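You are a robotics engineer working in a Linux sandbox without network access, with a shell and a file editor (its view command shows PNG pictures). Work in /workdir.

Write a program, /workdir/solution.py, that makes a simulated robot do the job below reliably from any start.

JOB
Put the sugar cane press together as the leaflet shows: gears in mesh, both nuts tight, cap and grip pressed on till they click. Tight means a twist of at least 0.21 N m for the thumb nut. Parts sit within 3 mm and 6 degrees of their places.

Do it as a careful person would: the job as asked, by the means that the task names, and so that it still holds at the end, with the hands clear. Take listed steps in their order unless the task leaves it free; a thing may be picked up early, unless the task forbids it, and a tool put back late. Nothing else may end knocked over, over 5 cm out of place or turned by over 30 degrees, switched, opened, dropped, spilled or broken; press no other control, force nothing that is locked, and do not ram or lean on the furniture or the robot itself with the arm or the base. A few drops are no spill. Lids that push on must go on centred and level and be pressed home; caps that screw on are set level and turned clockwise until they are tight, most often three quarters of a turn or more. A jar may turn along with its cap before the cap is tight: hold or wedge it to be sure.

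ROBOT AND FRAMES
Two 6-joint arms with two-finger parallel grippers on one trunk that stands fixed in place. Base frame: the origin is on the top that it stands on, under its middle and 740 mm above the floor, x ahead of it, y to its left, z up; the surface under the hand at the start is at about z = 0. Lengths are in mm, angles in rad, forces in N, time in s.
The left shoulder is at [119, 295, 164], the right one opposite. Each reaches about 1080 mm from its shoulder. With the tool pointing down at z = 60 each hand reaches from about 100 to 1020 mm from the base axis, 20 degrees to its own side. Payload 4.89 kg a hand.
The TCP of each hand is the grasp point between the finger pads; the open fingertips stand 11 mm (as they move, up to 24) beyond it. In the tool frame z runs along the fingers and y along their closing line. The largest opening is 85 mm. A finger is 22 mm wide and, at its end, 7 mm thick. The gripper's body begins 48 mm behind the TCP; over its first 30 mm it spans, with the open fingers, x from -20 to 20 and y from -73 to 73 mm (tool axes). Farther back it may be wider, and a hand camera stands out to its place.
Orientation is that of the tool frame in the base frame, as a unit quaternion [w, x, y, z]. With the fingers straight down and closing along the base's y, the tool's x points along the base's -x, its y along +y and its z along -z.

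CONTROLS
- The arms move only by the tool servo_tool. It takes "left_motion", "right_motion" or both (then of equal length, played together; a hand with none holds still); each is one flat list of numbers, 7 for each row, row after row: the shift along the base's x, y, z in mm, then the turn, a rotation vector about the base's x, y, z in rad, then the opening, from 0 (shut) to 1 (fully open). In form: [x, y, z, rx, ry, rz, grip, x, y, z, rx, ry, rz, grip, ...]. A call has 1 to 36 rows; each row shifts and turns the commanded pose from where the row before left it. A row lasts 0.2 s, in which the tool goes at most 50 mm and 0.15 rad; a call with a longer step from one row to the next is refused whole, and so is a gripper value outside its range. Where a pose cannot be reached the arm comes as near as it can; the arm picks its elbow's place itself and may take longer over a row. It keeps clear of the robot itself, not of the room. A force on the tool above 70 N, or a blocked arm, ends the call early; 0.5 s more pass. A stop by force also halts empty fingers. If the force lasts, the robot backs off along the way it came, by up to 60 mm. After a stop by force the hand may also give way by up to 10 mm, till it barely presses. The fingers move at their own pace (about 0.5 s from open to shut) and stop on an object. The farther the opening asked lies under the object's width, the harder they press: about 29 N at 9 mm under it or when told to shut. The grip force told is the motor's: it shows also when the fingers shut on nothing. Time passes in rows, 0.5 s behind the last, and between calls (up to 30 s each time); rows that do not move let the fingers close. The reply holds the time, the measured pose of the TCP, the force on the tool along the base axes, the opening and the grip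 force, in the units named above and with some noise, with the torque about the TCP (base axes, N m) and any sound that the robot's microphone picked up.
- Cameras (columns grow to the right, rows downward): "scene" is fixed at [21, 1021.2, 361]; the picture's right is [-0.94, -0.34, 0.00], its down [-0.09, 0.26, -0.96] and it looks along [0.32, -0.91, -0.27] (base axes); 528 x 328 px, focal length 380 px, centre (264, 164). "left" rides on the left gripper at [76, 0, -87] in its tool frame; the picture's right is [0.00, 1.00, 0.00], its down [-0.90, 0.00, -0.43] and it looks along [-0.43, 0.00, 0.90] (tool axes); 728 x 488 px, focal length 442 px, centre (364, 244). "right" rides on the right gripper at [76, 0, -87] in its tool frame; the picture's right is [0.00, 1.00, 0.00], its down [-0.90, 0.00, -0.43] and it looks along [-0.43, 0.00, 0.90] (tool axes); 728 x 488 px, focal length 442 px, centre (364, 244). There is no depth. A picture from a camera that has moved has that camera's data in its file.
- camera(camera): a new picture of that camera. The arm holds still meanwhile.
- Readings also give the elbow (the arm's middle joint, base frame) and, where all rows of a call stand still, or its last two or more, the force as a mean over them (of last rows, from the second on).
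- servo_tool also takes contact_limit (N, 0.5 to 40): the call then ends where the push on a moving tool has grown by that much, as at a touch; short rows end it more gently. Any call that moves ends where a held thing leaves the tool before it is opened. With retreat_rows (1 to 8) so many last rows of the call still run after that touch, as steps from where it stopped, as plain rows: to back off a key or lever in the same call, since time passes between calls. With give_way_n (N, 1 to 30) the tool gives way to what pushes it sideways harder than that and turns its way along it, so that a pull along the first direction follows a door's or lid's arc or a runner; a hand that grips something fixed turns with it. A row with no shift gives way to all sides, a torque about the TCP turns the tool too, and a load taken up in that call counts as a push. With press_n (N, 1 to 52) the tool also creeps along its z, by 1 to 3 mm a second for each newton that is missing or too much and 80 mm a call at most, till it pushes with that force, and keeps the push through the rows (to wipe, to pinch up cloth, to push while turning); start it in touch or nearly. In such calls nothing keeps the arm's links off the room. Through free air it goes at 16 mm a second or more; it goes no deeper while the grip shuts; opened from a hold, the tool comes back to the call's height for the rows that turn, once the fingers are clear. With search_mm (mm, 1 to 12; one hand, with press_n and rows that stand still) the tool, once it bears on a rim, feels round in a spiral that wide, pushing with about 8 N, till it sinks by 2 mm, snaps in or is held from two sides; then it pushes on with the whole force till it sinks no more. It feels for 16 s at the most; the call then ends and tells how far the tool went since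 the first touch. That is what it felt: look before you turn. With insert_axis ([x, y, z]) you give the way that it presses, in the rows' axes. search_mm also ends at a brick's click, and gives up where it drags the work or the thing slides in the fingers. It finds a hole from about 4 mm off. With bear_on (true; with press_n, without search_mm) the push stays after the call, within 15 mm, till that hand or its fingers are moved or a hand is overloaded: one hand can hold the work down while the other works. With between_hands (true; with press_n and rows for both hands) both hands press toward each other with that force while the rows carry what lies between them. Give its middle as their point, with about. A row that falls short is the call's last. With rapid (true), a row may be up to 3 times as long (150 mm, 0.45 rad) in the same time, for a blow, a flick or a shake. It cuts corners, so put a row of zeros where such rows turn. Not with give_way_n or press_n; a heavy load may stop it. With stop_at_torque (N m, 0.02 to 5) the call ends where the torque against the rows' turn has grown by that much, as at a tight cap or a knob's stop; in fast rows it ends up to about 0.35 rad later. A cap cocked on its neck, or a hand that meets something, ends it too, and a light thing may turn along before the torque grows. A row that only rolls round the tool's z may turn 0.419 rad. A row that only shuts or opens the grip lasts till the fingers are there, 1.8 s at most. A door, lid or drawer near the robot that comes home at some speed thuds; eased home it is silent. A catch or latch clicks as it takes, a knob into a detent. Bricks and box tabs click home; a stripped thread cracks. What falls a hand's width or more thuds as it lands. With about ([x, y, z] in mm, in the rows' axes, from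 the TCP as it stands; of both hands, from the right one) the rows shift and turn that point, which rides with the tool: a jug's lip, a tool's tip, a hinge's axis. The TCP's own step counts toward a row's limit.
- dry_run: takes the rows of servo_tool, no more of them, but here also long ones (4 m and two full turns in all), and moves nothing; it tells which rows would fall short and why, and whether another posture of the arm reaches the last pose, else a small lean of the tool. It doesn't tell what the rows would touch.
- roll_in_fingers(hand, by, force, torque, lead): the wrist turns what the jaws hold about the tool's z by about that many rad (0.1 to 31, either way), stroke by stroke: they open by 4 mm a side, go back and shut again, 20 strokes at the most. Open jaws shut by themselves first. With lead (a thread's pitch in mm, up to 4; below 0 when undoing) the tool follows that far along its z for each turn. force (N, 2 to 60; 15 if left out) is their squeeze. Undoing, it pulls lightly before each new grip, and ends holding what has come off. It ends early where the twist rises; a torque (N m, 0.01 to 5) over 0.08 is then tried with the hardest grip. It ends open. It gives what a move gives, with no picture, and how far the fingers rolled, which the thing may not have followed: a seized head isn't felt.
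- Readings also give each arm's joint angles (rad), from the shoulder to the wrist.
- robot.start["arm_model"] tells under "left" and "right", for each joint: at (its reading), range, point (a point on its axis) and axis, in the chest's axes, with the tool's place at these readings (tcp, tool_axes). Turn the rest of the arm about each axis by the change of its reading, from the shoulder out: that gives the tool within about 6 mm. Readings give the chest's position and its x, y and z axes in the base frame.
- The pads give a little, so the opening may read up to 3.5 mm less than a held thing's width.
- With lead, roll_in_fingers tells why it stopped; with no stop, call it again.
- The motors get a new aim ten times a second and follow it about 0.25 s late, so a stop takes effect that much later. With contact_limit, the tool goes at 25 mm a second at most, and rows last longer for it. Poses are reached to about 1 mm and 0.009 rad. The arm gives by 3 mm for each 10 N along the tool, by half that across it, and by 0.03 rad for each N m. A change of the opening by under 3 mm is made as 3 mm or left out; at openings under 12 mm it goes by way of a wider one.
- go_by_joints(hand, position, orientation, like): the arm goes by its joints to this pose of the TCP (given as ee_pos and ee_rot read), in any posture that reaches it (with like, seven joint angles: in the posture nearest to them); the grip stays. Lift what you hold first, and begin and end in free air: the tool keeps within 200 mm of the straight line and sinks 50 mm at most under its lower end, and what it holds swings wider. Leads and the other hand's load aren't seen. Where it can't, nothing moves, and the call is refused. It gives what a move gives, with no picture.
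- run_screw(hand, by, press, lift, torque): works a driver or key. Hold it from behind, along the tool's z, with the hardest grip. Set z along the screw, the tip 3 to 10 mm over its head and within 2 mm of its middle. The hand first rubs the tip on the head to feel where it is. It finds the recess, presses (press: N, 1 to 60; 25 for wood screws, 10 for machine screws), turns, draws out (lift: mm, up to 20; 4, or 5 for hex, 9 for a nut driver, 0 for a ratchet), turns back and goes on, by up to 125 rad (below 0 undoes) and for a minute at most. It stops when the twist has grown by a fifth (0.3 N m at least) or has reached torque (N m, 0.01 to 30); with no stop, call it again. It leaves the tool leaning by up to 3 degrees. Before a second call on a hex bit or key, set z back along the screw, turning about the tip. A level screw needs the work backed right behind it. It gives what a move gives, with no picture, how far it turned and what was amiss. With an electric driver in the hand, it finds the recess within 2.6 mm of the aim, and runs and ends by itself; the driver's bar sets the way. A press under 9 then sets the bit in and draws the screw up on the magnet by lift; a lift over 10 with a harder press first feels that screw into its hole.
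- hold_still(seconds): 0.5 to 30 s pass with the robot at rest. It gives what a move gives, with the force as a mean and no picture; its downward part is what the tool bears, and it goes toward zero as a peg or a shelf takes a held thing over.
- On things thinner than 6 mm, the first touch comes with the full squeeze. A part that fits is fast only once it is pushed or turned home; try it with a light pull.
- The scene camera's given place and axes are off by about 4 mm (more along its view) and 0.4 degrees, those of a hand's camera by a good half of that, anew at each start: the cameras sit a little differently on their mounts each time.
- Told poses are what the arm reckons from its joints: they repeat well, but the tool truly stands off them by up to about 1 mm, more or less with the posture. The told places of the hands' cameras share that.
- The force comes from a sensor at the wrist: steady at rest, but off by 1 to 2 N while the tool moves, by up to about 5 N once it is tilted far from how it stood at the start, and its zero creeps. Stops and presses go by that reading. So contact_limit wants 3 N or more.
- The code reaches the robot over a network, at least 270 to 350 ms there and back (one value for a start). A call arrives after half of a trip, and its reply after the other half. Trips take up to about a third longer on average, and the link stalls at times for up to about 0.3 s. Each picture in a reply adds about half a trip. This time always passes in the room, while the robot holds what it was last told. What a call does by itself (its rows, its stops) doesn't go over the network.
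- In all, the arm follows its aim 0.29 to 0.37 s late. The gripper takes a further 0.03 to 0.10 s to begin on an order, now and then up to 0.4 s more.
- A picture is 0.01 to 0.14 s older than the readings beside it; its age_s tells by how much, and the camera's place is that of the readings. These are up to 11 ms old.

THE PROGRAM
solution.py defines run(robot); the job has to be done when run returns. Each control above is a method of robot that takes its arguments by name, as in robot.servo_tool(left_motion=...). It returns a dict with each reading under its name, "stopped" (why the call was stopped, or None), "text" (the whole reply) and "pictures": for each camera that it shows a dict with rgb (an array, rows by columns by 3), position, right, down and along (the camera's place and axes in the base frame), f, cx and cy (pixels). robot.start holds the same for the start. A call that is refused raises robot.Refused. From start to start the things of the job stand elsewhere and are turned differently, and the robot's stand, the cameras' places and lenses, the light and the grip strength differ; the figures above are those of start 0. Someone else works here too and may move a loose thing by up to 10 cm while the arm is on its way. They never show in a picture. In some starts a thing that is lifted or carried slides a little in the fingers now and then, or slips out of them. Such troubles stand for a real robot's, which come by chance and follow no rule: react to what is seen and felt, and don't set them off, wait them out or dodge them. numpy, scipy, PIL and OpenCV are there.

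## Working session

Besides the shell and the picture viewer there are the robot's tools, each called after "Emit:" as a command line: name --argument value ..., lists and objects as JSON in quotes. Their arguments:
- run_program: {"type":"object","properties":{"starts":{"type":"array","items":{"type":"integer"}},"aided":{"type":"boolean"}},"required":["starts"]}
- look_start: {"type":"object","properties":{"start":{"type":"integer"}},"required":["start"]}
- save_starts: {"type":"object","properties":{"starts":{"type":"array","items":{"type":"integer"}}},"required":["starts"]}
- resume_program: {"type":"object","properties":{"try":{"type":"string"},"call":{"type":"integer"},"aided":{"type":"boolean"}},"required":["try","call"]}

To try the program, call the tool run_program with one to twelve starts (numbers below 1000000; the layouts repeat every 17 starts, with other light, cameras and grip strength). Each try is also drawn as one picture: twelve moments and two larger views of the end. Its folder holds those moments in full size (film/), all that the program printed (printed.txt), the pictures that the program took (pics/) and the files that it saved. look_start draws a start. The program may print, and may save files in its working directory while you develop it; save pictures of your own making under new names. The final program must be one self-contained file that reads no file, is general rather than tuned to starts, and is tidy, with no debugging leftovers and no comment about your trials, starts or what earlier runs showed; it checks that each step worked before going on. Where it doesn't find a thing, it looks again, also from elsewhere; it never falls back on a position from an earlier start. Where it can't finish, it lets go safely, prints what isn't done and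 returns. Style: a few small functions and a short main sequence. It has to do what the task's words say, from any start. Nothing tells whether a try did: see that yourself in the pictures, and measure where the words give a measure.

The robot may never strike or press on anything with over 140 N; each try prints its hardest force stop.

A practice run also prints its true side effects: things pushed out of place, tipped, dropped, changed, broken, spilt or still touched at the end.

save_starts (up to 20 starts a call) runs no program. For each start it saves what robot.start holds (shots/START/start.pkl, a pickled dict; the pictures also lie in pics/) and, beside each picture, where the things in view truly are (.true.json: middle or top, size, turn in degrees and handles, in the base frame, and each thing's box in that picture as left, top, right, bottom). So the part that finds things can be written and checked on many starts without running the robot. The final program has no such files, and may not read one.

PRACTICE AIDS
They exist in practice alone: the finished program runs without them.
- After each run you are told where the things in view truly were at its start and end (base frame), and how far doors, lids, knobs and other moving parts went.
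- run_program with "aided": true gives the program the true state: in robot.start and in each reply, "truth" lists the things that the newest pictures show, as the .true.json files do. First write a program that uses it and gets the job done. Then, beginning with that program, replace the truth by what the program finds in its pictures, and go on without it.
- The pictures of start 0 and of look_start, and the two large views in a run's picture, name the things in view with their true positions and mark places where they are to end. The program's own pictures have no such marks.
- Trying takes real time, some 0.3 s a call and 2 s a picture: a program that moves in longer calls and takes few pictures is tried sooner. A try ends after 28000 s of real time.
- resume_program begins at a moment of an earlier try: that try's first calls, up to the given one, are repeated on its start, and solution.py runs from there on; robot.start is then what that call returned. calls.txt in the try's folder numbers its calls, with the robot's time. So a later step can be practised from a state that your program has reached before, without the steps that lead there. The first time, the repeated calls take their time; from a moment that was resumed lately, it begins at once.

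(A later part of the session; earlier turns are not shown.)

```bash
cd /workdir; ls; wc -l src/*.py; cat src/a_geometry.py src/b_parts.py
```

```text
dev
pics
runs
shots
solution.py
src
start0
  187 src/a_geometry.py
  140 src/b_parts.py
  363 src/c_vision.py
  194 src/d_arms.py
  155 src/e_bench.py
  323 src/f_handling.py
  225 src/g_steps.py
   33 src/h_main.py
 1620 total
"""Assemble the sugar cane press in the order of its leaflet.

Lengths are in mm and angles in rad; a pose is a 4 x 4 matrix in the robot's base frame.
"""
import copy
import itertools
from collections import deque
from dataclasses import dataclass
from functools import cached_property, lru_cache

import cv2
import numpy as np
from scipy.optimize import least_squares
from scipy.spatial import cKDTree
from scipy.spatial.transform import Rotation

X, Y, Z = np.eye(3)
PI = np.pi


class Trouble(Exception):
    """Something did not work and may be tried again; place is where to look first."""

    def __init__(self, message, place=None):
        super().__init__(message)
        self.place = place


class Mistaken(Trouble):
    """A part is not where it seemed to be, so that what is seen at that place is to be doubted."""


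class Surprise(Trouble):
    """A part is seen clearly to lie otherwise than was thought, so that only the plan has to change."""


# ---------------------------------------------------------------- geometry

def unit(v):
    return v / np.linalg.norm(v, axis=-1, keepdims=True)


def pose(position=(0, 0, 0), turn=(0, 0, 0)):
    T = np.eye(4)
    T[:3, :3] = turn if np.ndim(turn) == 2 else Rotation.from_rotvec(turn).as_matrix()
    T[:3, 3] = position
    return T


def at(x=0.0, y=0.0, z=0.0, yaw=0.0):
    return pose((x, y, z), yaw * Z)


def inverse(T):
    return pose(-T[:3, 3] @ T[:3, :3], T[:3, :3].T)


def apply(T, points):
    return np.asarray(points, float) @ T[:3, :3].T + T[:3, 3]


def yaw_of(T, axis=0):
    return np.arctan2(T[1, axis], T[0, axis])


def wrap(angle, period=2 * PI):
    return (angle + period / 2) % period - period / 2


def turn_between(A, B):
    return Rotation.from_matrix(B[:3, :3] @ A[:3, :3].T).as_rotvec()


def gap(A, B):
    return np.linalg.norm(A[:3, 3] - B[:3, 3])


def tilt_between(A, B):
    return np.arccos(np.clip(A[:3, 2] @ B[:3, 2], -1, 1))


def corners_of(x0, x1, y0, y1, z0, z1):
    return np.array([(x, y, z) for x in (x0, x1) for y in (y0, y1) for z in (z0, z1)])


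def polar(radius, angle):
    return np.c_[radius * np.cos(angle), radius * np.sin(angle)]


def circle(r, x=0.0, y=0.0):
    return polar(r, np.linspace(0, 2 * PI, 16 + 4 * int(r), endpoint=False)) + (x, y)


def hexagon(across_flats):
    return polar(across_flats / np.sqrt(3), PI / 6 + np.arange(6) * PI / 3)


def box(x0, x1, y0, y1):
    return np.array([(x0, y0), (x1, y0), (x1, y1), (x0, y1)], float)


class Prism:
    """A counter-clockwise outline drawn out from z0 to z1; a bore if it is hollow."""

    def __init__(self, corners, z0, z1, hollow=False):
        self.corners, self.z0, self.z1, self.hollow = corners, z0, z1, hollow
        sides = np.roll(corners, -1, 0) - corners
        counts = np.ceil(np.linalg.norm(sides, axis=1) / 2).astype(int)
        self.normals = unit(sides)[:, ::-1] * (1, -1)
        self.rim = np.vstack([a + np.outer(np.arange(n) + 0.5, d / n) for a, d, n in zip(corners, sides, counts)])
        self.along = np.repeat(unit(sides), counts, axis=0)
        self.outward = self.along[:, ::-1] * ((-1, 1) if hollow else (1, -1))

    def outline_from(self, eye):
        """Points on its upright edges that are sharp or that bound it as seen from eye."""
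        facing = ((eye[:2] - self.corners) * self.normals).sum(1) > 0
        sharp = (self.normals * np.roll(self.normals, 1, 0)).sum(1) < 0.55
        corners = [] if self.hollow else self.corners[(facing != np.roll(facing, 1)) | (facing & sharp)]
        return np.array([(*c, z) for c in corners for z in np.arange(self.z0 + 1, self.z1 - 0.5, 2.0)]).reshape(-1, 3)


def bore(corners, z0, z1):
    return Prism(corners, z0, z1, hollow=True)


def raised(flat, z):
    return np.c_[flat, np.full(len(flat), float(z))]


class Shape:
    """The solid model of a kind of part, standing on z = 0 as it does in the press."""

    def __init__(self, colour, period, *prisms):
        self.colour, self.period, self.prisms = colour, period, prisms
        solid = np.vstack([raised(p.corners, z) for p in prisms if not p.hollow for z in (p.z0, p.z1)])
        self.low, self.high = solid.min(0), solid.max(0)
        self.middle = (self.low + self.high) / 2
        self.grain = max(0.15, (self.high - self.low).max() / 2000)
        self.levels = np.unique([(p.z0, p.z1) for p in prisms])
        self.layers = np.zeros((len(self.levels), *np.int32((self.high - self.low)[1::-1] / self.grain + 2)), np.uint8)
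        for p in prisms:
            for k in np.flatnonzero((self.levels >= p.z0) & (self.levels < p.z1)):
                cv2.fillPoly(self.layers[k], [np.int32((p.corners - self.low[:2]) / self.grain + 0.5)], int(not p.hollow))

    def holds(self, points):
        solid = ((points > self.low) & (points < self.high)).all(-1)
        x, y = np.int32((points[solid, :2] - self.low[:2]) / self.grain + 0.5).T
        solid[solid] = self.layers[np.searchsorted(self.levels, points[solid, 2]) - 1, y, x]
        return solid

    @cached_property
    def rims(self):
        """Points and directions of its sharp level edges."""
        found = []
        for p in self.prisms:
            for z, up in ((p.z0, -0.35), (p.z1, 0.35)):
                inside, above, beside = (self.holds(raised(p.rim + side * p.outward, z + rise))
                                         for side, rise in ((-0.35, -up), (-0.35, up), (0.35, -up)))
                found.append(np.c_[raised(p.rim, z), raised(p.along, 0)][inside & ~above & ~beside])
        return np.hsplit(np.vstack(found), 2)

    @cached_property
    def skin(self):
        """Points spread over its walls and tops."""
        grid = np.mgrid[self.low[0]:self.high[0]:6, self.low[1]:self.high[1]:6].reshape(2, -1).T
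        tops = [raised(grid, z)[self.holds(raised(grid, z - 0.1)) & ~self.holds(raised(grid, z + 0.1))] for z in self.levels]
        walls = [raised(p.rim[::2], z) for p in self.prisms if not p.hollow
                 for z in np.linspace(p.z0, p.z1, 2 + int(p.z1 - p.z0) // 6)]
        return np.vstack(tops + walls)

    def hides(self, points, eye):
        """Which of the points it hides from eye, all in its own frame."""
        rays = unit(eye - points) + 1e-9
        ends = np.sort([(self.low - points) / rays, (self.high - points) / rays], axis=0)
        near, far = np.maximum(ends[0].max(1), 0.8), ends[1].min(1)
        hidden = far > near
        steps = near[hidden, None] + (far - near)[hidden, None] * np.linspace(0.02, 1, 40) ** 2
        hidden[hidden] = self.holds(points[hidden, None] + steps[..., None] * rays[hidden, None]).any(1)
        return hidden

    def edges_from(self, eye):
        """Points and directions of the edges that can be seen from eye."""
        upright = np.vstack([p.outline_from(eye) for p in self.prisms])
        points, along = np.vstack([self.rims[0], upright]), np.vstack([self.rims[1], np.tile(Z, (len(upright), 1))])
        aside = unit(np.cross(along, eye - points))
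        seen = ~self.hides(points + 0.35 * aside, eye) | ~self.hides(points - 0.35 * aside, eye)
        return points[seen], along[seen]


# ---------------------------------------------------------------- the parts

AXES = (-48.0, 0.0, 48.0)       # roller axes along the base
RODS = (-118.0, 118.0)          # tie rods along the base
THROW = 105.0                   # from the crank's hub to its pin


def gear_outline():
    radii, flanks = np.array([19, 23.3, 27.3, 27.3, 23.3, 19]), np.array([-2.9, -2.4, -1, 1, 2.4, 2.9])
    return polar(np.tile(radii, 12), (np.arange(12)[:, None] * PI / 6 + flanks / radii).ravel())


def crank_outline():
    return np.vstack([polar(15, np.linspace(1.54, 2 * PI - 1.54, 20)),
                      polar(12, np.linspace(-1.54, 1.54, 16)) + (THROW, 0)])


def pad_outline(half, tip):
    """A finger's pad along the tool's z and x, with the fingers wide open."""
    quarter = polar(4, np.linspace(0, PI / 2, 5)) + (tip - 4, half - 4)
    return np.vstack([(-27, -half), quarter[::-1] * (1, -1), quarter, (-27, half)])


def roller(hex_top, *stub):
    return Shape("grey", PI / 3, Prism(circle(7), 0, 12), Prism(circle(22.8), 12, 83), Prism(circle(21.6), 83, 84),
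                 Prism(circle(7), 84, 100), Prism(hexagon(10.4), 100, hex_top - 2),
                 Prism(hexagon(8.3), hex_top - 2, hex_top), *stub)


SHAPES = {
    "pads": Shape("black", 0, Prism(pad_outline(11.2, 10.1), -48.9, -43.8), Prism(pad_outline(10.8, 10.6), -43.8, -42.5),
                  Prism(pad_outline(10.8, 10.6), 42.5, 43.8), Prism(pad_outline(11.2, 10.1), 43.8, 48.9)),
    "post": Shape("black", 0, Prism(circle(77), 0, 60), Prism(circle(62), 60, 228)),
    "leaflet": Shape("paper", 2 * PI, Prism(box(5, 195, -212, 212), 0, 20), Prism(box(70, 195, -212, 212), 20, 140),
                     Prism(box(190, 500, -900, 900), 0, 300)),
    "base": Shape("red", PI, Prism(box(-138.5, 138.5, -35.5, 35.5), 0, 29.7),
                  *[p for x in AXES for p in (Prism(circle(11.5, x), 29, 44.7), bore(circle(7.5, x), 30, 45))],
                  *[Prism(circle(4, x), 29, 144.5) for x in RODS]),
    "holder": Shape("wood", PI, Prism(box(-110, 110, -32, 32), 0, 20), *[bore(circle(7.6, x), 2, 20) for x in (-75, 0, 75)]),
    "rack": Shape("wood", 2 * PI, Prism(box(-110, 110, -28, 28), 0, 8),
                  *[Prism(box(x - 4.5, x + 4.5, -21, 21), 8, 17) for x in (-85, -35)]),
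    "pan": Shape("grey", 2 * PI, Prism(box(-88, 88, -29.2, 29.2), 0, 14.5), Prism(box(-13, 13, -62, -27), 0, 11.5),
                 bore(box(-85.5, 85.5, -26.7, 26.7), 2, 15), bore(box(-10.5, 10.5, -63, -26), 2, 15),
                 *[bore(circle(12.8, x), 0, 2) for x in AXES]),
    "side roller": roller(116),
    "drive roller": roller(125, Prism(circle(4), 125, 133), Prism(circle(3.2), 133, 134)),
    "spacer": Shape("grey", 0, Prism(circle(10), 0, 89), bore(circle(5.6), 0, 89)),
    "plate": Shape("red", PI, Prism(box(-135, 135, -25, 25), 0, 10),
                   *[bore(circle(10.8, x), 0, 10) for x in AXES], *[bore(circle(4.6, x), 0, 10) for x in RODS]),
    "bushing": Shape("brass", 0, Prism(circle(10.1), 0, 10), Prism(circle(14.5), 10, 14), bore(circle(7.7), 0, 14)),
    "washer": Shape("grey", 0, Prism(circle(12), 0, 2), bore(circle(4.7), 0, 2)),
    "nut": Shape("black", 0, Prism(circle(7), 0, 4), Prism(circle(13.8), 3.5, 13), Prism(circle(13.1), 13, 14),
                 bore(circle(4.3), 0, 14)),
    "gear": Shape("grey", PI / 3, Prism(gear_outline(), 0, 14), bore(hexagon(11.3), 0, 14)),
    "crank": Shape("red", 2 * PI, Prism(crank_outline(), 0, 10), Prism(circle(5, THROW), 10, 39.5),
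                   bore(hexagon(11.5), 0, 10)),
    "cap": Shape("black", 0, Prism(circle(10.3), 0, 13), Prism(circle(7.5), 13, 16), bore(circle(4.3), 0, 10)),
    "grip": Shape("wood", 0, Prism(circle(12.5), 0, 59), Prism(circle(9.5), 59, 62), bore(circle(5.4), 0, 31)),
}
# What the arms keep clear of at the back: the leaflet's slanting page and the wall behind it.
SHAPES["leaflet"].skin = np.vstack([np.mgrid[-212:213:8, 0:270:8].reshape(2, -1).T @ [Y, Z + X / 2],
                                    np.mgrid[215:216, -900:900:20, 0:700:20].reshape(3, -1).T])

# How the parts may lie about, as turns from the way they stand in the press.
STANDING, LYING, UPSIDE_DOWN = 0 * Y, PI / 2 * Y, PI * Y
RESTS = {**dict.fromkeys(SHAPES, (STANDING,)),
         **dict.fromkeys(("side roller", "drive roller", "spacer"), (STANDING, LYING)),
         **dict.fromkeys(("nut", "cap", "grip"), (STANDING, LYING, UPSIDE_DOWN)),
         "bushing": (STANDING, 1.16 * Y, UPSIDE_DOWN),
         "crank": (STANDING, PI / 2 * X, -PI / 2 * X, 3.4 * Y),
         "pan": (STANDING, UPSIDE_DOWN)}


def resting(kind, turn=STANDING, height=0.0):
    """The pose in which a part rests at this height, with its middle over the origin."""
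    shape, T = SHAPES[kind], pose(turn=turn)
    return pose((*-apply(T, shape.middle)[:2], height - apply(T, shape.skin)[:, 2].min())) @ T


@dataclass(eq=False)
class Thing:
    kind: str
    pose: np.ndarray

    @property
    def shape(self):
        return SHAPES[self.kind]

    @property
    def middle(self):
        return apply(self.pose, self.shape.middle)

    @property
    def skin(self):
        return apply(self.pose, self.shape.skin)

    @property
    def bottom(self):
        return self.skin[:, 2].min()

    @property
    def upright(self):
        return self.pose[2, 2] > 0.98

    @property
    def lying(self):
        return abs(self.pose[2, 2]) < 0.7

    def turned_over(self):
        """The same part in the same place, end for end."""
        heart = apply(self.pose, 47.5 * Z) if "roller" in self.kind else self.middle
        T = pose(heart, PI * (Z if self.lying else self.pose[:3, 1])) @ pose(-heart) @ self.pose
        return Thing(self.kind, at(z=self.bottom - Thing(self.kind, T).bottom) @ T)


@lru_cache(maxsize=None)
def hand_boxes(opening):
    """The hand as rows of x0, x1, y0, y1, z0, z1 in the tool frame: fingers first, then what is behind them."""
    h, tip = opening / 2, tip_reach(opening)
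    finger = [(-11, 11, h, h + 7.5, tip - 6, tip), (-11.5, 11.5, h, h + 14, tip - 42, tip - 6),
              (-19, 19, h, min(h + 38, 74), -49, tip - 42)]
    mirrored = [(x0, x1, -y1, -y0, z0, z1) for x0, x1, y0, y1, z0, z1 in finger]
    return np.array(finger + mirrored + [(-19, 19, -74, 74, -100, -49), (-57, 0, -19, 19, -122, -82),
                                         (0, 101, -15, 15, -128, -82)])


@lru_cache(maxsize=None)
def finger_shape(opening):
    return Shape("black", 0, *[Prism(box(*b[:4]), *b[4:]) for b in hand_boxes(opening)[:6]])


def tip_reach(opening):
    """How far the fingertips stand beyond the TCP."""
    return np.sqrt(57.05 ** 2 - (opening / 2 - 5) ** 2) - 32.5


def lowest_tip(tool, opening):
    return min(apply(tool, corners_of(*b))[:, 2].min() for b in hand_boxes(round(opening))[[0, 3]])
```

```bash
cd /workdir; cat src/c_vision.py
```

```text
# ---------------------------------------------------------------- seeing

FINGERTIPS = np.array([0.0, 33.0, 112.0])       # as a hand's camera sees them
LEAN_ODDS = 0.85                                # a leaning fit has to be this much clearer than a level one


def ramp(value, zero, one):
    return np.clip((value - zero) / (one - zero), 0, 1)


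class View:
    """One picture of a hand's camera."""

    def __init__(self, picture, hand):
        self.hand, self.opening = hand, round(hand.opening)
        self.focal, self.centre = picture["f"], np.array([picture["cx"], picture["cy"]]) - 0.5
        axes = np.column_stack([picture[axis] for axis in ("right", "down", "along")])
        self.told = pose(picture["position"], Rotation.from_matrix(axes).as_matrix())
        self.image = cv2.GaussianBlur(picture["rgb"].astype(np.float32), (0, 0), 0.8)
        self.size = np.array(self.image.shape[1::-1])

    @property
    def camera(self):
        return self.told @ self.hand.correction

    @property
    def tool(self):
        return self.told @ inverse(self.hand.mount)

    def project(self, points, camera=None):
        seen = apply(inverse(self.camera if camera is None else camera), points)
        return self.centre + self.focal * seen[..., :2] / np.maximum(seen[..., 2:], 1)

    def shows(self, pixels, margin=4):
        return ((pixels > margin) & (pixels < self.size - margin)).all(-1)

    @cached_property
    def colours(self):
        """How surely each pixel has each of the parts' colours, judged against the blue of the table."""
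        red, green, blue = np.moveaxis(np.log(self.image + 8), 2, 0)
        table = blue - red > np.percentile(blue - red, 75)
        a, b, light = (v - np.median(v[table]) for v in (red - green, blue - green, green))
        grey = np.maximum(ramp(a - b, 0.14, 0.26), ramp(light, 0.35, 0.5)) * ramp(a - b, 0.85, 0.55)
        maps = {"red": ramp(a + b, 0.25, 0.55), "wood": ramp(a - b, 0.6, 0.9) * ramp(abs(a + b + 0.03), 0.4, 0.2),
                "brass": ramp(b, -0.15, -0.35) * ramp(a + b, 0.0, -0.15), "grey": grey,
                "black": grey * ramp(light, 0.1, -0.25), "paper": grey * ramp(light, -0.3, 0.0)}
        return {name: np.uint8(255 * sure) for name, sure in maps.items()}

    @cached_property
    def open_ground(self):
        """Where the fingers don't cover the picture."""
        mask = np.full(self.image.shape[:2], 255, np.uint8)
        for b in hand_boxes(self.opening)[:6]:
            cv2.fillConvexPoly(mask, cv2.convexHull(np.int32(self.project(apply(self.tool, corners_of(*b))))), 0)
        return cv2.erode(mask, np.ones((25, 25), np.uint8))

    @cached_property
    def edge_maps(self):
        """How clearly an edge runs through each pixel, for eight directions of its normal."""
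        smooth = cv2.GaussianBlur(np.log(self.image + 30), (0, 0), 0.7)
        du, dv = (cv2.Sobel(smooth, cv2.CV_32F, *d, scale=1 / 8) for d in ((1, 0), (0, 1)))
        slopes = [np.linalg.norm(np.float32(c) * du + np.float32(s) * dv, axis=2)
                  for c, s in polar(1, np.arange(8) * PI / 8)]
        excess = [np.maximum(slopes[k] - slopes[k - 4] - 0.004, 0) for k in range(8)]
        return np.array([np.uint8(255 * e / (e + 0.035)) for e in excess])

    def cells(self, pixels):
        return tuple(np.moveaxis(np.clip(np.rint(pixels).astype(int), 0, self.size - 1), -1, 0)[::-1])

    def brightness(self, points):
        return np.log(self.image[self.cells(self.project(points))].mean())

    def support(self, pixels, normals):
        direction = np.rint(np.arctan2(normals[:, 1], normals[:, 0]) * 8 / PI).astype(int) % 8
        return self.edge_maps[(direction, *self.cells(pixels))] / 255

    def nearest_edges(self, pixels, normals, reach):
        """The edge found along each normal within reach, and a weight for it."""
        offsets = np.arange(-reach - 1, reach + 1.1, 0.5)
        line = np.float32(pixels[:, None] + offsets[:, None] * normals[:, None])
        profile = cv2.remap(self.image, line[..., 0], line[..., 1], cv2.INTER_CUBIC, borderMode=cv2.BORDER_REPLICATE)
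        slope = np.linalg.norm(profile[:, 2:] - profile[:, :-2], axis=2) / (profile.mean((1, 2))[:, None] + 30)
        before, here, after = slope[:, :-2], slope[:, 1:-1], slope[:, 2:]
        peaks = ((here >= after) & (here > before)) * here * np.exp(-0.5 * (offsets[2:-2] / reach) ** 2)
        best = np.arange(len(pixels)), peaks.argmax(1)
        fine = 0.25 * (before - after)[best] / np.minimum((before - 2 * here + after)[best], -1e-6)
        found = offsets[2:-2][best[1]] + np.clip(fine, -0.5, 0.5)
        return pixels + found[:, None] * normals, ramp(peaks[best], 0.015, 0.12)

    def edges_of(self, thing, others=()):
        """The edge points of a thing that this view should show, in its frame, and their normals in the picture."""
        eye = self.camera[:3, 3]
        local, along = thing.shape.edges_from(apply(inverse(thing.pose), eye))
        points = apply(thing.pose, local)
        seen = self.shows(self.project(points))
        fingers = [] if thing.kind == "pads" else [(finger_shape(self.opening), self.tool)]
        for shape, T in fingers + [(t.shape, t.pose) for t in others]:
            seen[seen] = ~shape.hides(apply(inverse(T), points[seen]), apply(inverse(T), eye))
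        run = self.project(apply(thing.pose, local + 0.1 * along)) - self.project(points)
        return local[seen], unit(run[seen] + 1e-9)[:, ::-1] * (1, -1)


def neighbours(thing, others):
    return [t for t in others if t is not thing
            and np.linalg.norm(t.middle - thing.middle) < 90 + np.linalg.norm(t.shape.middle - t.shape.low)]


def evidence(thing, views, others=()):
    """For every edge point of the thing in these views, how clearly the edge is there."""
    sights = [(view, *view.edges_of(thing, others)) for view in views]
    return np.concatenate([[0]] + [view.support(view.project(apply(thing.pose, p)), n) for view, p, n in sights])


def clearness(thing, views, others=()):
    support = evidence(thing, views, others)
    return support.sum() / (len(support) + 15)


def sweep(thing, views, frame, shift, turn, others=()):
    """The pose with the clearest edges among shifts in the frame's xy plane and turns about its z."""
    step = 1.5 * min((np.linalg.norm(v.camera[:3, 3] - thing.middle) / v.focal for v in views), default=10)
    line = np.linspace(-shift, shift, 2 * int(shift / step) + 1) * (shift >= step)
    shifts = np.array(np.meshgrid(line, line)).reshape(2, -1).T @ frame[:3, :2].T
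    arm = np.linalg.norm(apply(inverse(frame), thing.skin)[:, :2], axis=1).max()
    count = min(int(turn * arm / step / 1.5), 8)
    best = -np.inf, thing.pose
    for angle in np.linspace(-turn, turn, 2 * count + 1) * (count > 0):
        turned = Thing(thing.kind, frame @ at(yaw=angle) @ inverse(frame) @ thing.pose)
        total, number = np.zeros(len(shifts)), 1
        for view in views:
            points, normals = view.edges_of(turned, others)
            some = slice(None, None, 1 + len(points) // 300)
            pixels = view.project(apply(turned.pose, points[some]) + shifts[:, None])
            total, number = total + view.support(pixels, normals[some]).sum(1), number + len(points[some])
        best = max(best, (total.max() / number, pose(shifts[total.argmax()]) @ turned.pose), key=lambda b: b[0])
    return best[1]


def align(thing, views, frame, doubt, others=(), reaches=(3, 2, 1.5)):
    """Pull a thing's edges onto those of the pictures.

    doubt tells how far it may shift along and turn about the frame's axes; six more numbers free the camera too.
    Returns the thing's pose and the camera's change.
    """
    doubt = np.r_[doubt, np.zeros(12 - len(doubt))]
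    free, back = doubt > 0, inverse(frame) @ thing.pose

    def poses(scaled):
        change = np.zeros(12)
        change[free] = scaled * doubt[free]
        return frame @ pose(change[:3], change[3:6]) @ back, pose(FINGERTIPS + change[6:9], change[9:]) @ pose(-FINGERTIPS)

    def misfit(scaled):
        T, camera = poses(scaled)
        return np.concatenate([0.5 * scaled] + [w * ((v.project(apply(T, p), v.camera @ camera) - found) * n).sum(1)
                                                for v, p, n, found, w in matches])

    scaled = np.zeros(free.sum())
    for reach in reaches:
        T, camera = poses(scaled)
        sights = [(view, *view.edges_of(Thing(thing.kind, T), others)) for view in views]
        matches = [(v, p, n, *v.nearest_edges(v.project(apply(T, p), v.camera @ camera), n, reach))
                   for v, p, n in sights if len(p)]
        scaled = least_squares(misfit, scaled, loss="soft_l1", f_scale=reach / 6, max_nfev=12).x
    return poses(scaled)


def propped(thing, others):
    """Whether one of the others is near enough to hold a thing up."""
    return any(cKDTree(other.skin).query(thing.skin)[0].min() < 8 for other in neighbours(thing, others))


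def locate(thing, views, others=(), shift=0.0, turn=0.0, rise=0.0):
    """Fit a thing that rests on something level. Returns it at its better pose, and how clearly it is there."""
    others = neighbours(thing, others)
    turn = turn if thing.shape.period or thing.lying else 0.0
    if thing.bottom < 1 or not propped(thing, others):
        thing, rise = Thing(thing.kind, at(z=-thing.bottom) @ thing.pose), 0.0
    found = Thing(thing.kind, sweep(thing, views, pose(thing.middle), shift, turn, others))
    found.pose = align(found, views, pose(found.middle), (3, 3, rise, 0, 0, 0.1 * (turn > 0)), others)[0]
    return found, clearness(found, views, others)


def locate_freely(thing, views, others=()):
    """Fit a thing that may lean any way."""
    found, others, keyed = Thing(thing.kind, thing.pose), neighbours(thing, others), thing.shape.period > 2
    for (shift, turn), axis in itertools.product(((6, 0.4), (3, 0.2), (2, 0.1)), (1, 2, 0)):
        frame = pose(found.middle, np.roll(found.pose[:3, :3], axis, axis=1))
        found.pose = sweep(found, views, frame, shift, turn * (keyed or axis > 0), others)
    found.pose = align(found, views, frame, (2, 2, 2, 0.05, 0.05, 0.05 * keyed), others)[0]
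    if propped(found, others):
        return found, clearness(found, views, others)
    return locate(found, views, others) if found.lying or found.kind == "crank" else (found, 0.0)


def camera_offset(views):
    """How a camera sits off its told place, by where the open fingers are in its pictures."""
    view = copy.copy(views[0])
    view.image = np.median([v.image for v in views], axis=0)
    view.__dict__.pop("edge_maps", None)
    frame, pads = view.camera @ pose(FINGERTIPS), view.tool @ pose(turn=np.column_stack([Z, X, Y]))
    guesses = [Thing("pads", sweep(Thing("pads", pose(depth * frame[:3, 2]) @ pads), [view], frame, 8, 0))
               for depth in range(-10, 11, 2)]
    seen = align(max(guesses, key=lambda guess: clearness(guess, [view])), [view], frame, (3, 3, 3, 0, 0, 0.01))[0]
    return inverse(view.told) @ pads @ inverse(seen) @ view.camera


def best_views(views, point, count=4):
    """The views that show a point from nearest."""
    def shown(view):
        pixel = view.project(point)
        return view.shows(pixel, 30) and view.open_ground[view.cells(pixel)]

    return sorted(filter(shown, views), key=lambda v: np.linalg.norm(v.camera[:3, 3] - point))[:count]


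CELL, CORNER, CELLS = 2.0, np.array([-80.0, -760.0]), (470, 780)


def overhead(views, colour, height):
    """A map of the table, in rows along x and columns along y, of where the views agree on a colour at this height."""
    total, weights = 0.0, 1e-6
    for view in views:
        lens = np.array([[view.focal, 0, view.centre[0]], [0, view.focal, view.centre[1]], [0, 0, 1]])
        cells = np.array([[0, CELL, CORNER[0]], [CELL, 0, CORNER[1]], [0, 0, height], [0, 0, 1]])
        sure, seen = (cv2.warpPerspective(image, lens @ inverse(view.camera)[:3] @ cells, CELLS[::-1],
                                          flags=cv2.INTER_LINEAR | cv2.WARP_INVERSE_MAP)
                      for image in (view.colours[colour], view.open_ground))
        x, y, z = (*(c + CELL * k for c, k in zip(CORNER, np.ogrid[:CELLS[0], :CELLS[1]])), height)
        ex, ey, ez = view.camera[:3, 3]
        weight = np.float32((1 + ((x - ex) ** 2 + (y - ey) ** 2) / (z - ez) ** 2) ** -2) * seen
        total, weights = total + weight * sure, weights + weight
    return total / weights / 255


def footprint(kind, rest):
    """The height of a resting part's widest cut, and that cut less its surroundings as a filter."""
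    shape = SHAPES[kind]
    skin = apply(rest, shape.skin)
    half = int(np.linalg.norm(skin[:, :2], axis=1).max() / CELL * 1.1) + 6
    grid = (np.indices((2 * half + 1,) * 2).reshape(2, -1).T - half) * CELL
    heights = np.arange(skin[:, 2].max() - 0.7, skin[:, 2].min(), -1.0)
    cuts = np.array([shape.holds(apply(inverse(rest), np.c_[grid, np.full(len(grid), z)])) for z in heights])
    widest = np.argmax(cuts.sum(1) >= 0.93 * cuts.sum(1).max())
    cut = np.float32(cuts[widest].reshape(2 * half + 1, -1))
    ring = cv2.dilate(cut, cv2.getStructuringElement(cv2.MORPH_ELLIPSE, (7 + half // 12 * 2,) * 2)) - cut
    return heights[widest], cut / cut.sum() - ring / ring.sum()


def match(chart, mask, yaws):
    """Poses at which a turned filter fits a map, with their scores, the best first."""
    scores, turns = np.zeros_like(chart), np.zeros_like(chart)
    for yaw in yaws:
        spin = cv2.getRotationMatrix2D((len(mask) // 2,) * 2, np.degrees(yaw), 1)
        score = cv2.filter2D(chart, -1, cv2.warpAffine(mask, spin, mask.shape))
        turns[score > scores], scores = yaw, np.maximum(score, scores)
    peaks = map(tuple, np.argwhere((scores > 0.2) & (scores == cv2.dilate(scores, np.ones((11, 11))))))
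    return [(at(*(CORNER + CELL * np.array(p)), 0, turns[p]), scores[p]) for p in sorted(peaks, key=lambda p: -scores[p])]


def blobs(kind, rest, views):
    """Likely places of a part at rest like this, with how well its colour fills them: a list for each way round."""
    height, mask = footprint(kind, rest)
    chart = overhead([view for view in views if view.camera[2, 3] > height + 80], SHAPES[kind].colour, height)
    period = SHAPES[kind].period if abs(rest[2, 2]) > 0.9 else 2 * PI
    yaws = np.arange(0, PI, min(12 / len(mask), 0.3)) if period >= PI else np.zeros(1)
    return [[(Thing(kind, T @ rest), filled) for T, filled in match(chart, mask, half + yaws)]
            for half in (0, PI)[:1 + (period > PI)]]


def find_leaflet(views):
    """The leaflet, by the bright lower edge of its page."""
    mask = np.zeros((221, 221), np.float32)
    mask[106:110, 5:216], mask[111:115, 5:216] = -1 / 844, 1 / 844
    places = match(overhead(views, "paper", 0), mask, np.arange(-0.12, 0.13, 0.015))
    if not places:
        raise Trouble("the leaflet was not found")
    return Thing("leaflet", places[0][0])


def overlaps(thing, others):
    """Whether a thing would stand inside one of the others."""
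    def inside(a, b):
        points = a.skin + 2 * unit((a.middle - a.skin) * (1, 1, 0) + 1e-9)
        higher, lower = (b.shape.holds(apply(inverse(b.pose), points + dz * Z)) for dz in (2, -2))
        return (higher & lower).mean() > 0.04

    def coincide(a, b):
        return np.linalg.norm(a.middle - b.middle) < (12.5 if a.kind == b.kind else 6)

    return any(coincide(thing, other) or inside(thing, other) or inside(other, thing) for other in neighbours(thing, others))


def novelty(thing, others):
    """The share of a thing's edges that are not those of the others."""
    rims = [apply(other.pose, other.shape.rims[0]) for other in neighbours(thing, others)]
    return (cKDTree(np.vstack(rims)).query(apply(thing.pose, thing.shape.rims[0]))[0] > 2).mean() if rims else 1.0


def find(kind, views, known, count=1, heights=(0,), hints=(), leaning=False, doubts=()):
    """The count clearest parts of a kind that are none of the known things, resting at these heights or near a hint.

    What is seen at one of the places in doubt counts for less.
    """
    def possible(thing):
        supported = -2 < thing.bottom and (thing.bottom < 2 or propped(thing, [t for t in known if t.kind != "leaflet"]))
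        return supported and best_views(views, thing.middle) and not overlaps(thing, known)

    def fitted(guess):
        return locate(guess, best_views(views, guess.middle), known, 5, turn_doubt(guess), 1.5 * leaning)

    def rating(fit):
        filled = max([0.4] + [share for guess, share in guesses if np.linalg.norm(guess.middle - fit[0].middle) < 25])
        return fit[1] * filled * novelty(fit[0], known) ** 0.5

    def rank(fit):
        return -rating(fit) * 0.6 ** sum(np.linalg.norm(fit[0].middle - place) < 12 for place in doubts)

    fits, guesses, found = [fitted(hint) for hint in hints if possible(hint)], [], []
    if leaning or sum(clear > 0.45 for _, clear in fits) < count:
        for turn, height in itertools.product(RESTS[kind], heights):
            for places in blobs(kind, resting(kind, turn, height), views):
                guesses += itertools.islice((p for p in places if possible(p[0])), count + (1 if leaning and height else 3))
    fits += [fitted(guess) for guess, _ in guesses]
    for thing, _ in sorted(fits, key=rank)[:(count + 3) * leaning]:
        thing, clear = locate_freely(thing, best_views(views, thing.middle), known)
        fits.append((thing, LEAN_ODDS * clear))
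    for fit in sorted(fits, key=rank):
        apart = all(np.hypot(*(fit[0].middle - other.middle)[:2]) > 15 for other in found)
        if len(found) < count and apart and rating(fit) > 0.14 and possible(fit[0]) and not overlaps(fit[0], found):
            found.append(fit[0])
    return found


def turn_doubt(thing):
    return PI / 12 if thing.kind == "gear" else 0.15 if thing.lying or thing.shape.period > 2 else 0.0


def pick_out_drive(rollers, views, known, surely):
    """Name the roller with the longest shaft the drive roller, if that is surely among them or clearly longer."""
    def longer(roller):
        near, others = best_views(views, roller.middle, 5), neighbours(roller, known)
        drive, side = (evidence(Thing(kind, roller.pose), near, others) - 0.3 for kind in ("drive roller", "side roller"))
        return drive.sum() - side.sum()

    if rollers and (surely or max(map(longer, rollers)) > 0):
        max(rollers, key=longer).kind = "drive roller"


def examine(part, views, others):
    """How a part turns out to lie when seen from near by, and how clearly it is there."""
    turn = PI / 6 if "roller" in part.kind and part.upright else 0.08
    fits = [locate(part, views, others, 5, turn, 1)]
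    for _ in range(2 * (len(RESTS[part.kind]) > 2 or "roller" in part.kind and part.lying)):
        fits.append(locate(fits[-1][0].turned_over(), views, others, 5, turn, 1))
    seen, clear = max(fits, key=lambda fit: fit[1])
    if clear < 0.5 or not seen.upright:
        leaning, clearer = locate_freely(seen, views, others)
        if LEAN_ODDS * clearer > clear:
            return leaning, clearer
    return seen, clear
```

```bash
cd /workdir; cat src/d_arms.py src/e_bench.py
```

```text
# ---------------------------------------------------------------- the arms

DOWN = pose(turn=PI * Y)
STROKE = 85.0
WRIST, SIDESTEP, KNUCKLE, UPPER_ARM, FOREARM = 242.0, 134.0, 100.0, 425.0, 392.0


class Hand:
    """One arm with its gripper, its camera and the part that it holds (posed in the tool frame)."""

    def __init__(self, robot, name):
        self.robot, self.name, self.side = robot, name, 1 if name == "left" else -1
        self.shoulder = np.add(robot.start["chest position"], robot.start["arm_model"][name]["point"][0])
        self.reading, self.heard, self.grip = robot.start, "", 1.0
        self.load, self.origin = None, None
        self.correction, self.mounts, self.base = np.eye(4), [], None

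    def read(self, what):
        return np.array(self.reading[f"{self.name}_{what}"])

    @property
    def tool(self):
        return pose(self.read("ee_pos"), Rotation.from_quat(np.roll(self.read("ee_rot"), -1)).as_matrix())

    @property
    def opening(self):
        return float(self.read("opening"))

    @property
    def mount(self):
        mean = np.mean(self.mounts, axis=0)
        return pose(mean[:3, 3], Rotation.from_matrix(mean[:3, :3]).as_matrix())

    @property
    def held(self):
        return Thing(self.load.kind, self.tool @ self.load.pose)

    def look(self):
        view = View(self.robot.camera(camera=self.name)["pictures"][self.name], self)
        self.mounts.append(inverse(self.tool) @ view.told)
        return view

    def roll_axes(self, wrist, z):
        """The normal of the arm's plane, and the tool's x and y when the last joint is at zero."""
        x, y, _ = wrist - self.shoulder
        bearing = np.arctan2(y, x) + self.side * np.arcsin(min(1.0, SIDESTEP / np.hypot(x, y)))
        normal = np.array([-np.sin(bearing), np.cos(bearing), 0])
        outward = unit(np.cross(z, normal))
        return normal, -outward, np.cross(outward, z)

    def posture(self, tool):
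        """The wrist's radius and bearing from the shoulder, the tool's height, its lean outward and across, and its roll."""
        z = tool[:3, 2]
        wrist = tool[:3, 3] - WRIST * z
        _, x0, y0 = self.roll_axes(wrist, z)
        x, y, _ = wrist - self.shoulder
        radius, roll = np.hypot(x, y), np.arctan2(tool[:3, 0] @ y0, tool[:3, 0] @ x0)
        return np.array([radius, np.arctan2(y, x), tool[2, 3], z @ (x, y, 0) / radius, z @ (-y, x, 0) / radius, roll])

    def tool_at(self, posture):
        radius, bearing, height, outward, across, roll = posture
        x, y = np.cos(bearing), np.sin(bearing)
        z = np.array([outward * x - across * y, outward * y + across * x, -np.sqrt(max(0, 1 - outward ** 2 - across ** 2))])
        wrist = np.array([self.shoulder[0] + radius * x, self.shoulder[1] + radius * y, height - WRIST * z[2]])
        return pose(wrist + WRIST * z, np.column_stack([*self.roll_axes(wrist, z)[1:], z])) @ at(yaw=roll)

    def links(self, tool):
        """The arm as rods (end, end, radius), and whether the tool is within its easy reach."""
        z = tool[:3, 2]
        wrist = tool[:3, 3] - WRIST * z
        radius, *_, roll = self.posture(tool)
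        normal, x0, _ = self.roll_axes(wrist, z)
        inward, knuckle = -self.side * normal, wrist + KNUCKLE * x0
        span = knuckle - SIDESTEP * inward - self.shoulder
        length = np.linalg.norm(span)
        lift = np.arccos(np.clip((UPPER_ARM ** 2 + length ** 2 - FOREARM ** 2) / (2 * UPPER_ARM * length), -1, 1))
        elbow = self.shoulder + Rotation.from_rotvec(-lift * normal).apply(span * UPPER_ARM / length)
        housing = self.shoulder + SIDESTEP * inward
        rods = [(self.shoulder, housing + 10 * inward, 62), (housing, elbow + SIDESTEP * inward, 55),
                (elbow, self.shoulder + span, 45), (self.shoulder + span, knuckle, 50), (knuckle, wrist, 50),
                (wrist, tool[:3, 3] - 135 * z, 42)]
        return rods, radius > 275 and abs(roll) < 2.8 and abs(z @ normal) < 0.8 and 165 < length < 790

    def path(self, *stops, pace=45.0):
        """Poses through the stops that swing round the shoulder, in steps that the arm takes in a row."""
        poses = [stops[0]]
        for start, end in zip(stops, stops[1:]):
            a, b = self.posture(start), self.posture(end)
            count = 1 + int(max(gap(start, end) / pace, np.linalg.norm(turn_between(start, end)) / 0.135))
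            while True:
                leg = [self.tool_at(p) for p in np.linspace(a, b, count + 1)]
                if all(gap(A, B) < 45 and np.linalg.norm(turn_between(A, B)) < 0.14 for A, B in zip(leg, leg[1:])):
                    break
                count += 1 + count // 8
            poses += leg[1:]
        return poses

    def motion(self, poses):
        rows = [(*(B[:3, 3] - A[:3, 3]), *turn_between(A, B), self.grip) for A, B in zip(poses, poses[1:])]
        return {f"{self.name}_motion": np.ravel(rows).tolist()}

    def reaches(self, poses):
        some = poses[:-1:1 + len(poses) // 34] + poses[-1:]
        try:
            return "every row is in reach" in self.robot.dry_run(**self.motion(some))["text"]
        except self.robot.Refused:
            return False

    def follow(self, poses, **options):
        """Move through the poses, the first being the present one. Returns why the move ended early, if it did."""
        poses = poses + poses[-1:]
        for k in range(0, len(poses) - 1, 36):
            self.reading = self.robot.servo_tool(**self.motion(poses[k:k + 37]), **options)
            self.heard += str(self.reading.get("heard", ""))
            if self.load and (self.opening < 5 or self.read("grip_force") < 1.5 or "left the tool" in self.reading["text"]):
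                kind, self.load = self.load.kind, None
                raise Trouble(f"the {kind} has slipped out of the fingers", self.tool[:3, 3])
            if self.reading["stopped"] or gap(self.tool, poses[:k + 37][-1]) > 6:
                return self.reading["stopped"] or "out of reach"

    def move(self, tool, pace=45.0, **options):
        return self.follow(self.path(self.tool, tool, pace=pace), **options)

    def rise(self, by, **options):
        return self.move(at(z=by) @ self.tool, **options)

    def settle(self, tool, tips=((0, 0, 0),)):
        """Come as near to a pose as the arm can, judged by how far off sideways these points of the tool frame are."""
        for attempt in range(6):
            if np.abs(apply(tool, tips) - apply(self.tool, tips))[:, :2].max() < 0.25 + 0.05 * attempt and gap(tool, self.tool) < 1:
                return
            self.move(tool, contact_limit=8)

    def open_to(self, width):
        self.grip = float(np.clip(width / STROKE, 0, 1))
        self.follow([self.tool] * 2)


class Space:
    """The room that some things and the table leave for one hand."""
    HEIGHTS = (170, 215, 265, 330, 110, 50, 0)      # at which to cross the table, the preferred ones first

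    def __init__(self, hand, things):
        points = np.vstack([thing.skin for thing in things])
        self.hand, self.points, self.eases = hand, cKDTree(points), {}
        self.tall = cKDTree(points[(points[:, 2] > 40) & (np.hypot(*(points - hand.shoulder).T[:2]) > 90)])

    def room(self, tool, opening, load=None):
        """How far the fingers, the rest of the hand with its load, and the arm stay from everything."""
        boxes = hand_boxes(round(opening))
        low, high = boxes[:, ::2], boxes[:, 1::2]
        local = apply(inverse(tool), self.points.data[self.points.query_ball_point(apply(tool, (20, 0, -55)), 145)])
        local = local[((local > low.min(0) - 25) & (local < high.max(0) + 25)).all(1), None]
        gaps = np.linalg.norm(local - np.clip(local, low, high), axis=2).min(0, initial=25)
        gaps = np.minimum(gaps, tool[2, 3] + np.minimum(low * tool[2, :3], high * tool[2, :3]).sum(1))
        body = gaps[[2, 5, 6, 7, 8]].min()
        if load:
            skin = apply(tool, load.skin[::3])
            body = min(body, skin[:, 2].min(), self.points.query(skin, distance_upper_bound=25)[0].min())
        arm = [self.tall.query(np.linspace(a, b, 12), distance_upper_bound=100)[0].min() - radius
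               for a, b, radius in self.hand.links(tool)[0]]
        return np.array([gaps[[0, 1, 3, 4]].min(), body, min(arm)])

    def ease(self, tool, opening):
        """How comfortably the hand stands at a pose; minus infinity where it can't."""
        key = (opening, *np.round(tool[:3].ravel(), 2))
        if key not in self.eases:
            able = tool[2, 2] < -0.45 and self.hand.side * tool[1, 3] > -230 and self.hand.links(tool)[1]
            least = (self.room(tool, opening) / (1.5, 6, 8)).min() if able else 0
            self.eases[key] = min(least, 5) - 0.1 * abs(self.hand.posture(tool)[5]) - 3 * (1 + tool[2, 2]) if least > 1 else -np.inf
        return self.eases[key]

    def ways(self, start, end, opening, load=None):
        """Paths up, across and down that leave room, the better ones first."""
        def lifted(T, height):
            lowest = min(lowest_tip(T, opening), apply(T, load.skin)[:, 2].min() if load else np.inf)
            return at(z=max(0.0, height - lowest)) @ T

        def way(A, B):
            return self.hand.path(start, A, B, pace=30 if load else 45) + self.hand.path(B, end, pace=20)[1:]

        tight, tried = [], []
        for height in self.HEIGHTS if np.hypot(*(start - end)[:2, 3]) > 60 else sorted(self.HEIGHTS):
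            above = lifted(start, height), lifted(end, height)
            if not any(np.allclose(above, other) for other in tried):
                tried.append(above)
                least = min(self.room(T, opening, load).min() for T in self.hand.path(*above, pace=20))
                if least > 18:
                    yield way(*above)
                elif least > 5:
                    tight.append((least, above))
        yield from (way(*above) for _, above in sorted(tight, key=lambda option: -option[0]))


# ---------------------------------------------------------------- the bench

# Where the left hand looks at the table from, as x, y, z and pitch; mirrored for the right hand.
LOOKOUTS = ((450, 330, 395, 0.3), (300, 290, 395, 0.3), (290, 300, 230, 0.9), (260, 70, 230, 0.9),
            (300, 60, 395, 0.3), (450, 60, 395, 0.3), (605, 100, 395, 0.3), (605, 380, 395, 0.3))
STOCK = {"plate": 1, "holder": 1, "rack": 1, "pan": 1, "crank": 1, "side roller": 3, "gear": 3, "washer": 2,
         "spacer": 2, "grip": 1, "bushing": 3, "cap": 1, "nut": 2}
ON_RACK = {"spacer": (0, 8), "washer": (0, 17)}     # heights at which these may stand
LEVELS = (0, 8, 18, 31, 116, 129, 147)              # heights at which a fallen part may have come to rest


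def family(kind):
    return kind.split()[-1]


def lookout(hand, x, y, z, pitch):
    return pose((x, y * hand.side, z), pitch * Y) @ DOWN


class Bench:
    """The two hands and what is known to stand on the table."""

    def __init__(self, robot):
        self.robot, self.hands = robot, [Hand(robot, "left"), Hand(robot, "right")]
        self.fixed = [Thing("post", at(*place[:2])) for place in [np.zeros(2)] + [hand.shoulder for hand in self.hands]]
        self.built, self.loose = [], []
        self.glances = deque(maxlen=10)     # close pictures taken since anything was last touched
        self.tried, self.doubts = [], []    # grasps tried in the present step, and places where a part was seen in error

    @property
    def things(self):
        return self.fixed + self.built + self.loose

    def without(self, part):
        return [thing for thing in self.things if thing is not part]

    def way_to(self, hand, tool, then=()):
        """The best way to a pose that the arm can follow, also on through further poses, or None."""
        ways = Space(hand, self.things).ways(hand.tool, tool, hand.opening, hand.load)
        return next((way for way in ways if hand.reaches(way + list(then))), None)

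    def travel(self, hand, tool, way=None):
        way = way or self.way_to(hand, tool)
        stopped = hand.follow(way) if way else "no free way"
        if stopped:
            raise Trouble(f"the {hand.name} hand did not get where it was sent ({stopped})", tool[:3, 3])

    def park(self, hand):
        rest = at(500, 430 * hand.side, 410) @ DOWN
        if gap(hand.tool, rest) > 10:
            self.travel(hand, rest)

    def use(self, hand):
        """Clear the way for a hand."""
        for other in self.hands:
            if other is not hand:
                self.park(other)

    def look_from(self, hand, tools):
        """Pictures from those of the poses that the hand can get to."""
        views = []
        for tool in tools:
            way = self.way_to(hand, tool)
            if way:
                self.travel(hand, tool, way)
                views.append(hand.look())
        return views

    def inspect(self, hand, tool):
        """Two pictures of what lies before the fingers: one with the tool rolled aside, one from this pose."""
        space = Space(hand, self.things)
        rolled = (tool @ at(yaw=roll) for roll in np.copysign(1, hand.posture(tool)[5]) * np.array([-1.5, 1.5, -1, 1, -0.5, 0.5]))
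        aside = next((T for T in rolled if abs(hand.posture(T)[5]) < 2.8 and space.room(T, hand.opening).min() > 10
                      and self.way_to(hand, T, hand.path(T, tool))), at(z=30) @ tool)
        views = self.look_from(hand, [aside])
        self.travel(hand, tool)
        views.append(hand.look())
        self.glances += views
        return views

    def look_about(self, place):
        """Pictures of the ground round a place, from four sides."""
        hand = self.hands[int(place[1] < 0)]
        self.use(hand)
        radius, bearing, *_ = hand.posture(pose(place) @ DOWN)
        tools = [hand.tool_at((np.clip(radius, 300, 660), bearing, 235, 0, 0, roll)) for roll in (-2.4, -0.8, 0.8, 2.4)]
        self.glances += self.look_from(hand, tools)

    def survey(self, shift=0.0):
        """Pictures of the whole table from both hands."""
        views = []
        for hand in self.hands:
            self.use(hand)
            hand.open_to(STROKE)
            views += self.look_from(hand, [lookout(hand, min(x, self.fixed[-1].pose[0, 3] - 10), y + shift, z, pitch)
                                           for x, y, z, pitch in LOOKOUTS])
        return views

    def take_stock(self, views, wanted="", hints=()):
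        """Find everything that isn't built in yet; the wanted kind of part is sought on top of other things too."""
        hints, self.loose = self.loose + list(hints), []
        for kind in sorted(STOCK, key=lambda kind: family(kind) == wanted):
            count = STOCK[kind] - sum(family(thing.kind) == family(kind) for thing in self.built)
            if count:
                sought = family(kind) == wanted
                known = [Thing(kind, hint.pose) for hint in hints if family(hint.kind) == family(kind)]
                heights = LEVELS if sought else ON_RACK.get(kind, (0,))
                found = find(kind, views, self.things, count, heights, known, sought, self.doubts)
                if kind == "side roller" and all(thing.kind != "drive roller" for thing in self.built):
                    pick_out_drive(found, views, self.things, surely=len(found) == count)
                self.loose += found
        for thing in self.loose:
            if thing.kind == "rack" and any(apply(inverse(thing.pose), washer.middle)[0] > 0 for washer in self.loose
                                            if washer.kind == "washer" and abs(washer.bottom - 17) < 2):
                thing.pose = thing.pose @ at(yaw=PI)

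    def calibrate(self, hand, views):
        """Learn how a hand's camera points, and where this arm finds the base, by looking at it from three sides."""
        self.use(hand)
        far = best_views([view for view in views if view.hand is hand], self.built[0].middle, 2)
        base = locate(self.built[0], far, shift=6, turn=0.03)[0]
        close = self.look_from(hand, [base.pose @ at(z=z, yaw=yaw) @ DOWN
                                      for z, yaw in ((230, 0), (230, PI), (230, PI / 2), (160, PI / 2))])
        seen, pointing = align(base, close + far, base.pose, (3, 3, 1, 0, 0, 0.02, 0, 0, 0, 0.01, 0.01, 0.002),
                               reaches=(6, 4, 3, 2, 1.5))
        hand.correction, hand.base = hand.correction @ pointing, at(*seen[:2, 3], 0, yaw_of(seen))
        self.built[0].pose = hand.base
        if len(close) < 3 or clearness(Thing("base", seen), close) < 0.4:
            raise Trouble("the base was not seen clearly")
        return close

    def get_bearings(self, shift=0.0):
        """Look the table over, calibrate the cameras, and find the base and the parts."""
        self.fixed, self.built = self.fixed[:3], []
        for hand in self.hands:
            hand.correction = np.eye(4)
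            hand.rise(410 - hand.tool[2, 3])
        for hand in sorted(self.hands, key=lambda hand: -hand.side * hand.tool[1, 3]):
            self.park(hand)
        ahead = self.look_from(self.hands[0], [lookout(self.hands[0], 400, y + shift, 395, 0.1) for y in (160, -60)])
        self.fixed.append(find_leaflet(ahead))
        views = self.survey(shift)
        for hand in self.hands:
            hand.correction = camera_offset([view for view in views if view.hand is hand])
        self.fixed[-1] = find_leaflet(views)
        self.built = find("base", views, self.fixed + find("plate", views, self.fixed))
        if not self.built:
            raise Trouble("the base was not found")
        if self.built[0].pose[1, 0] > 0:
            self.built[0].pose = self.built[0].pose @ at(yaw=PI)
        for hand in self.hands[::-1]:
            views += self.calibrate(hand, views)
        self.take_stock(views)
```

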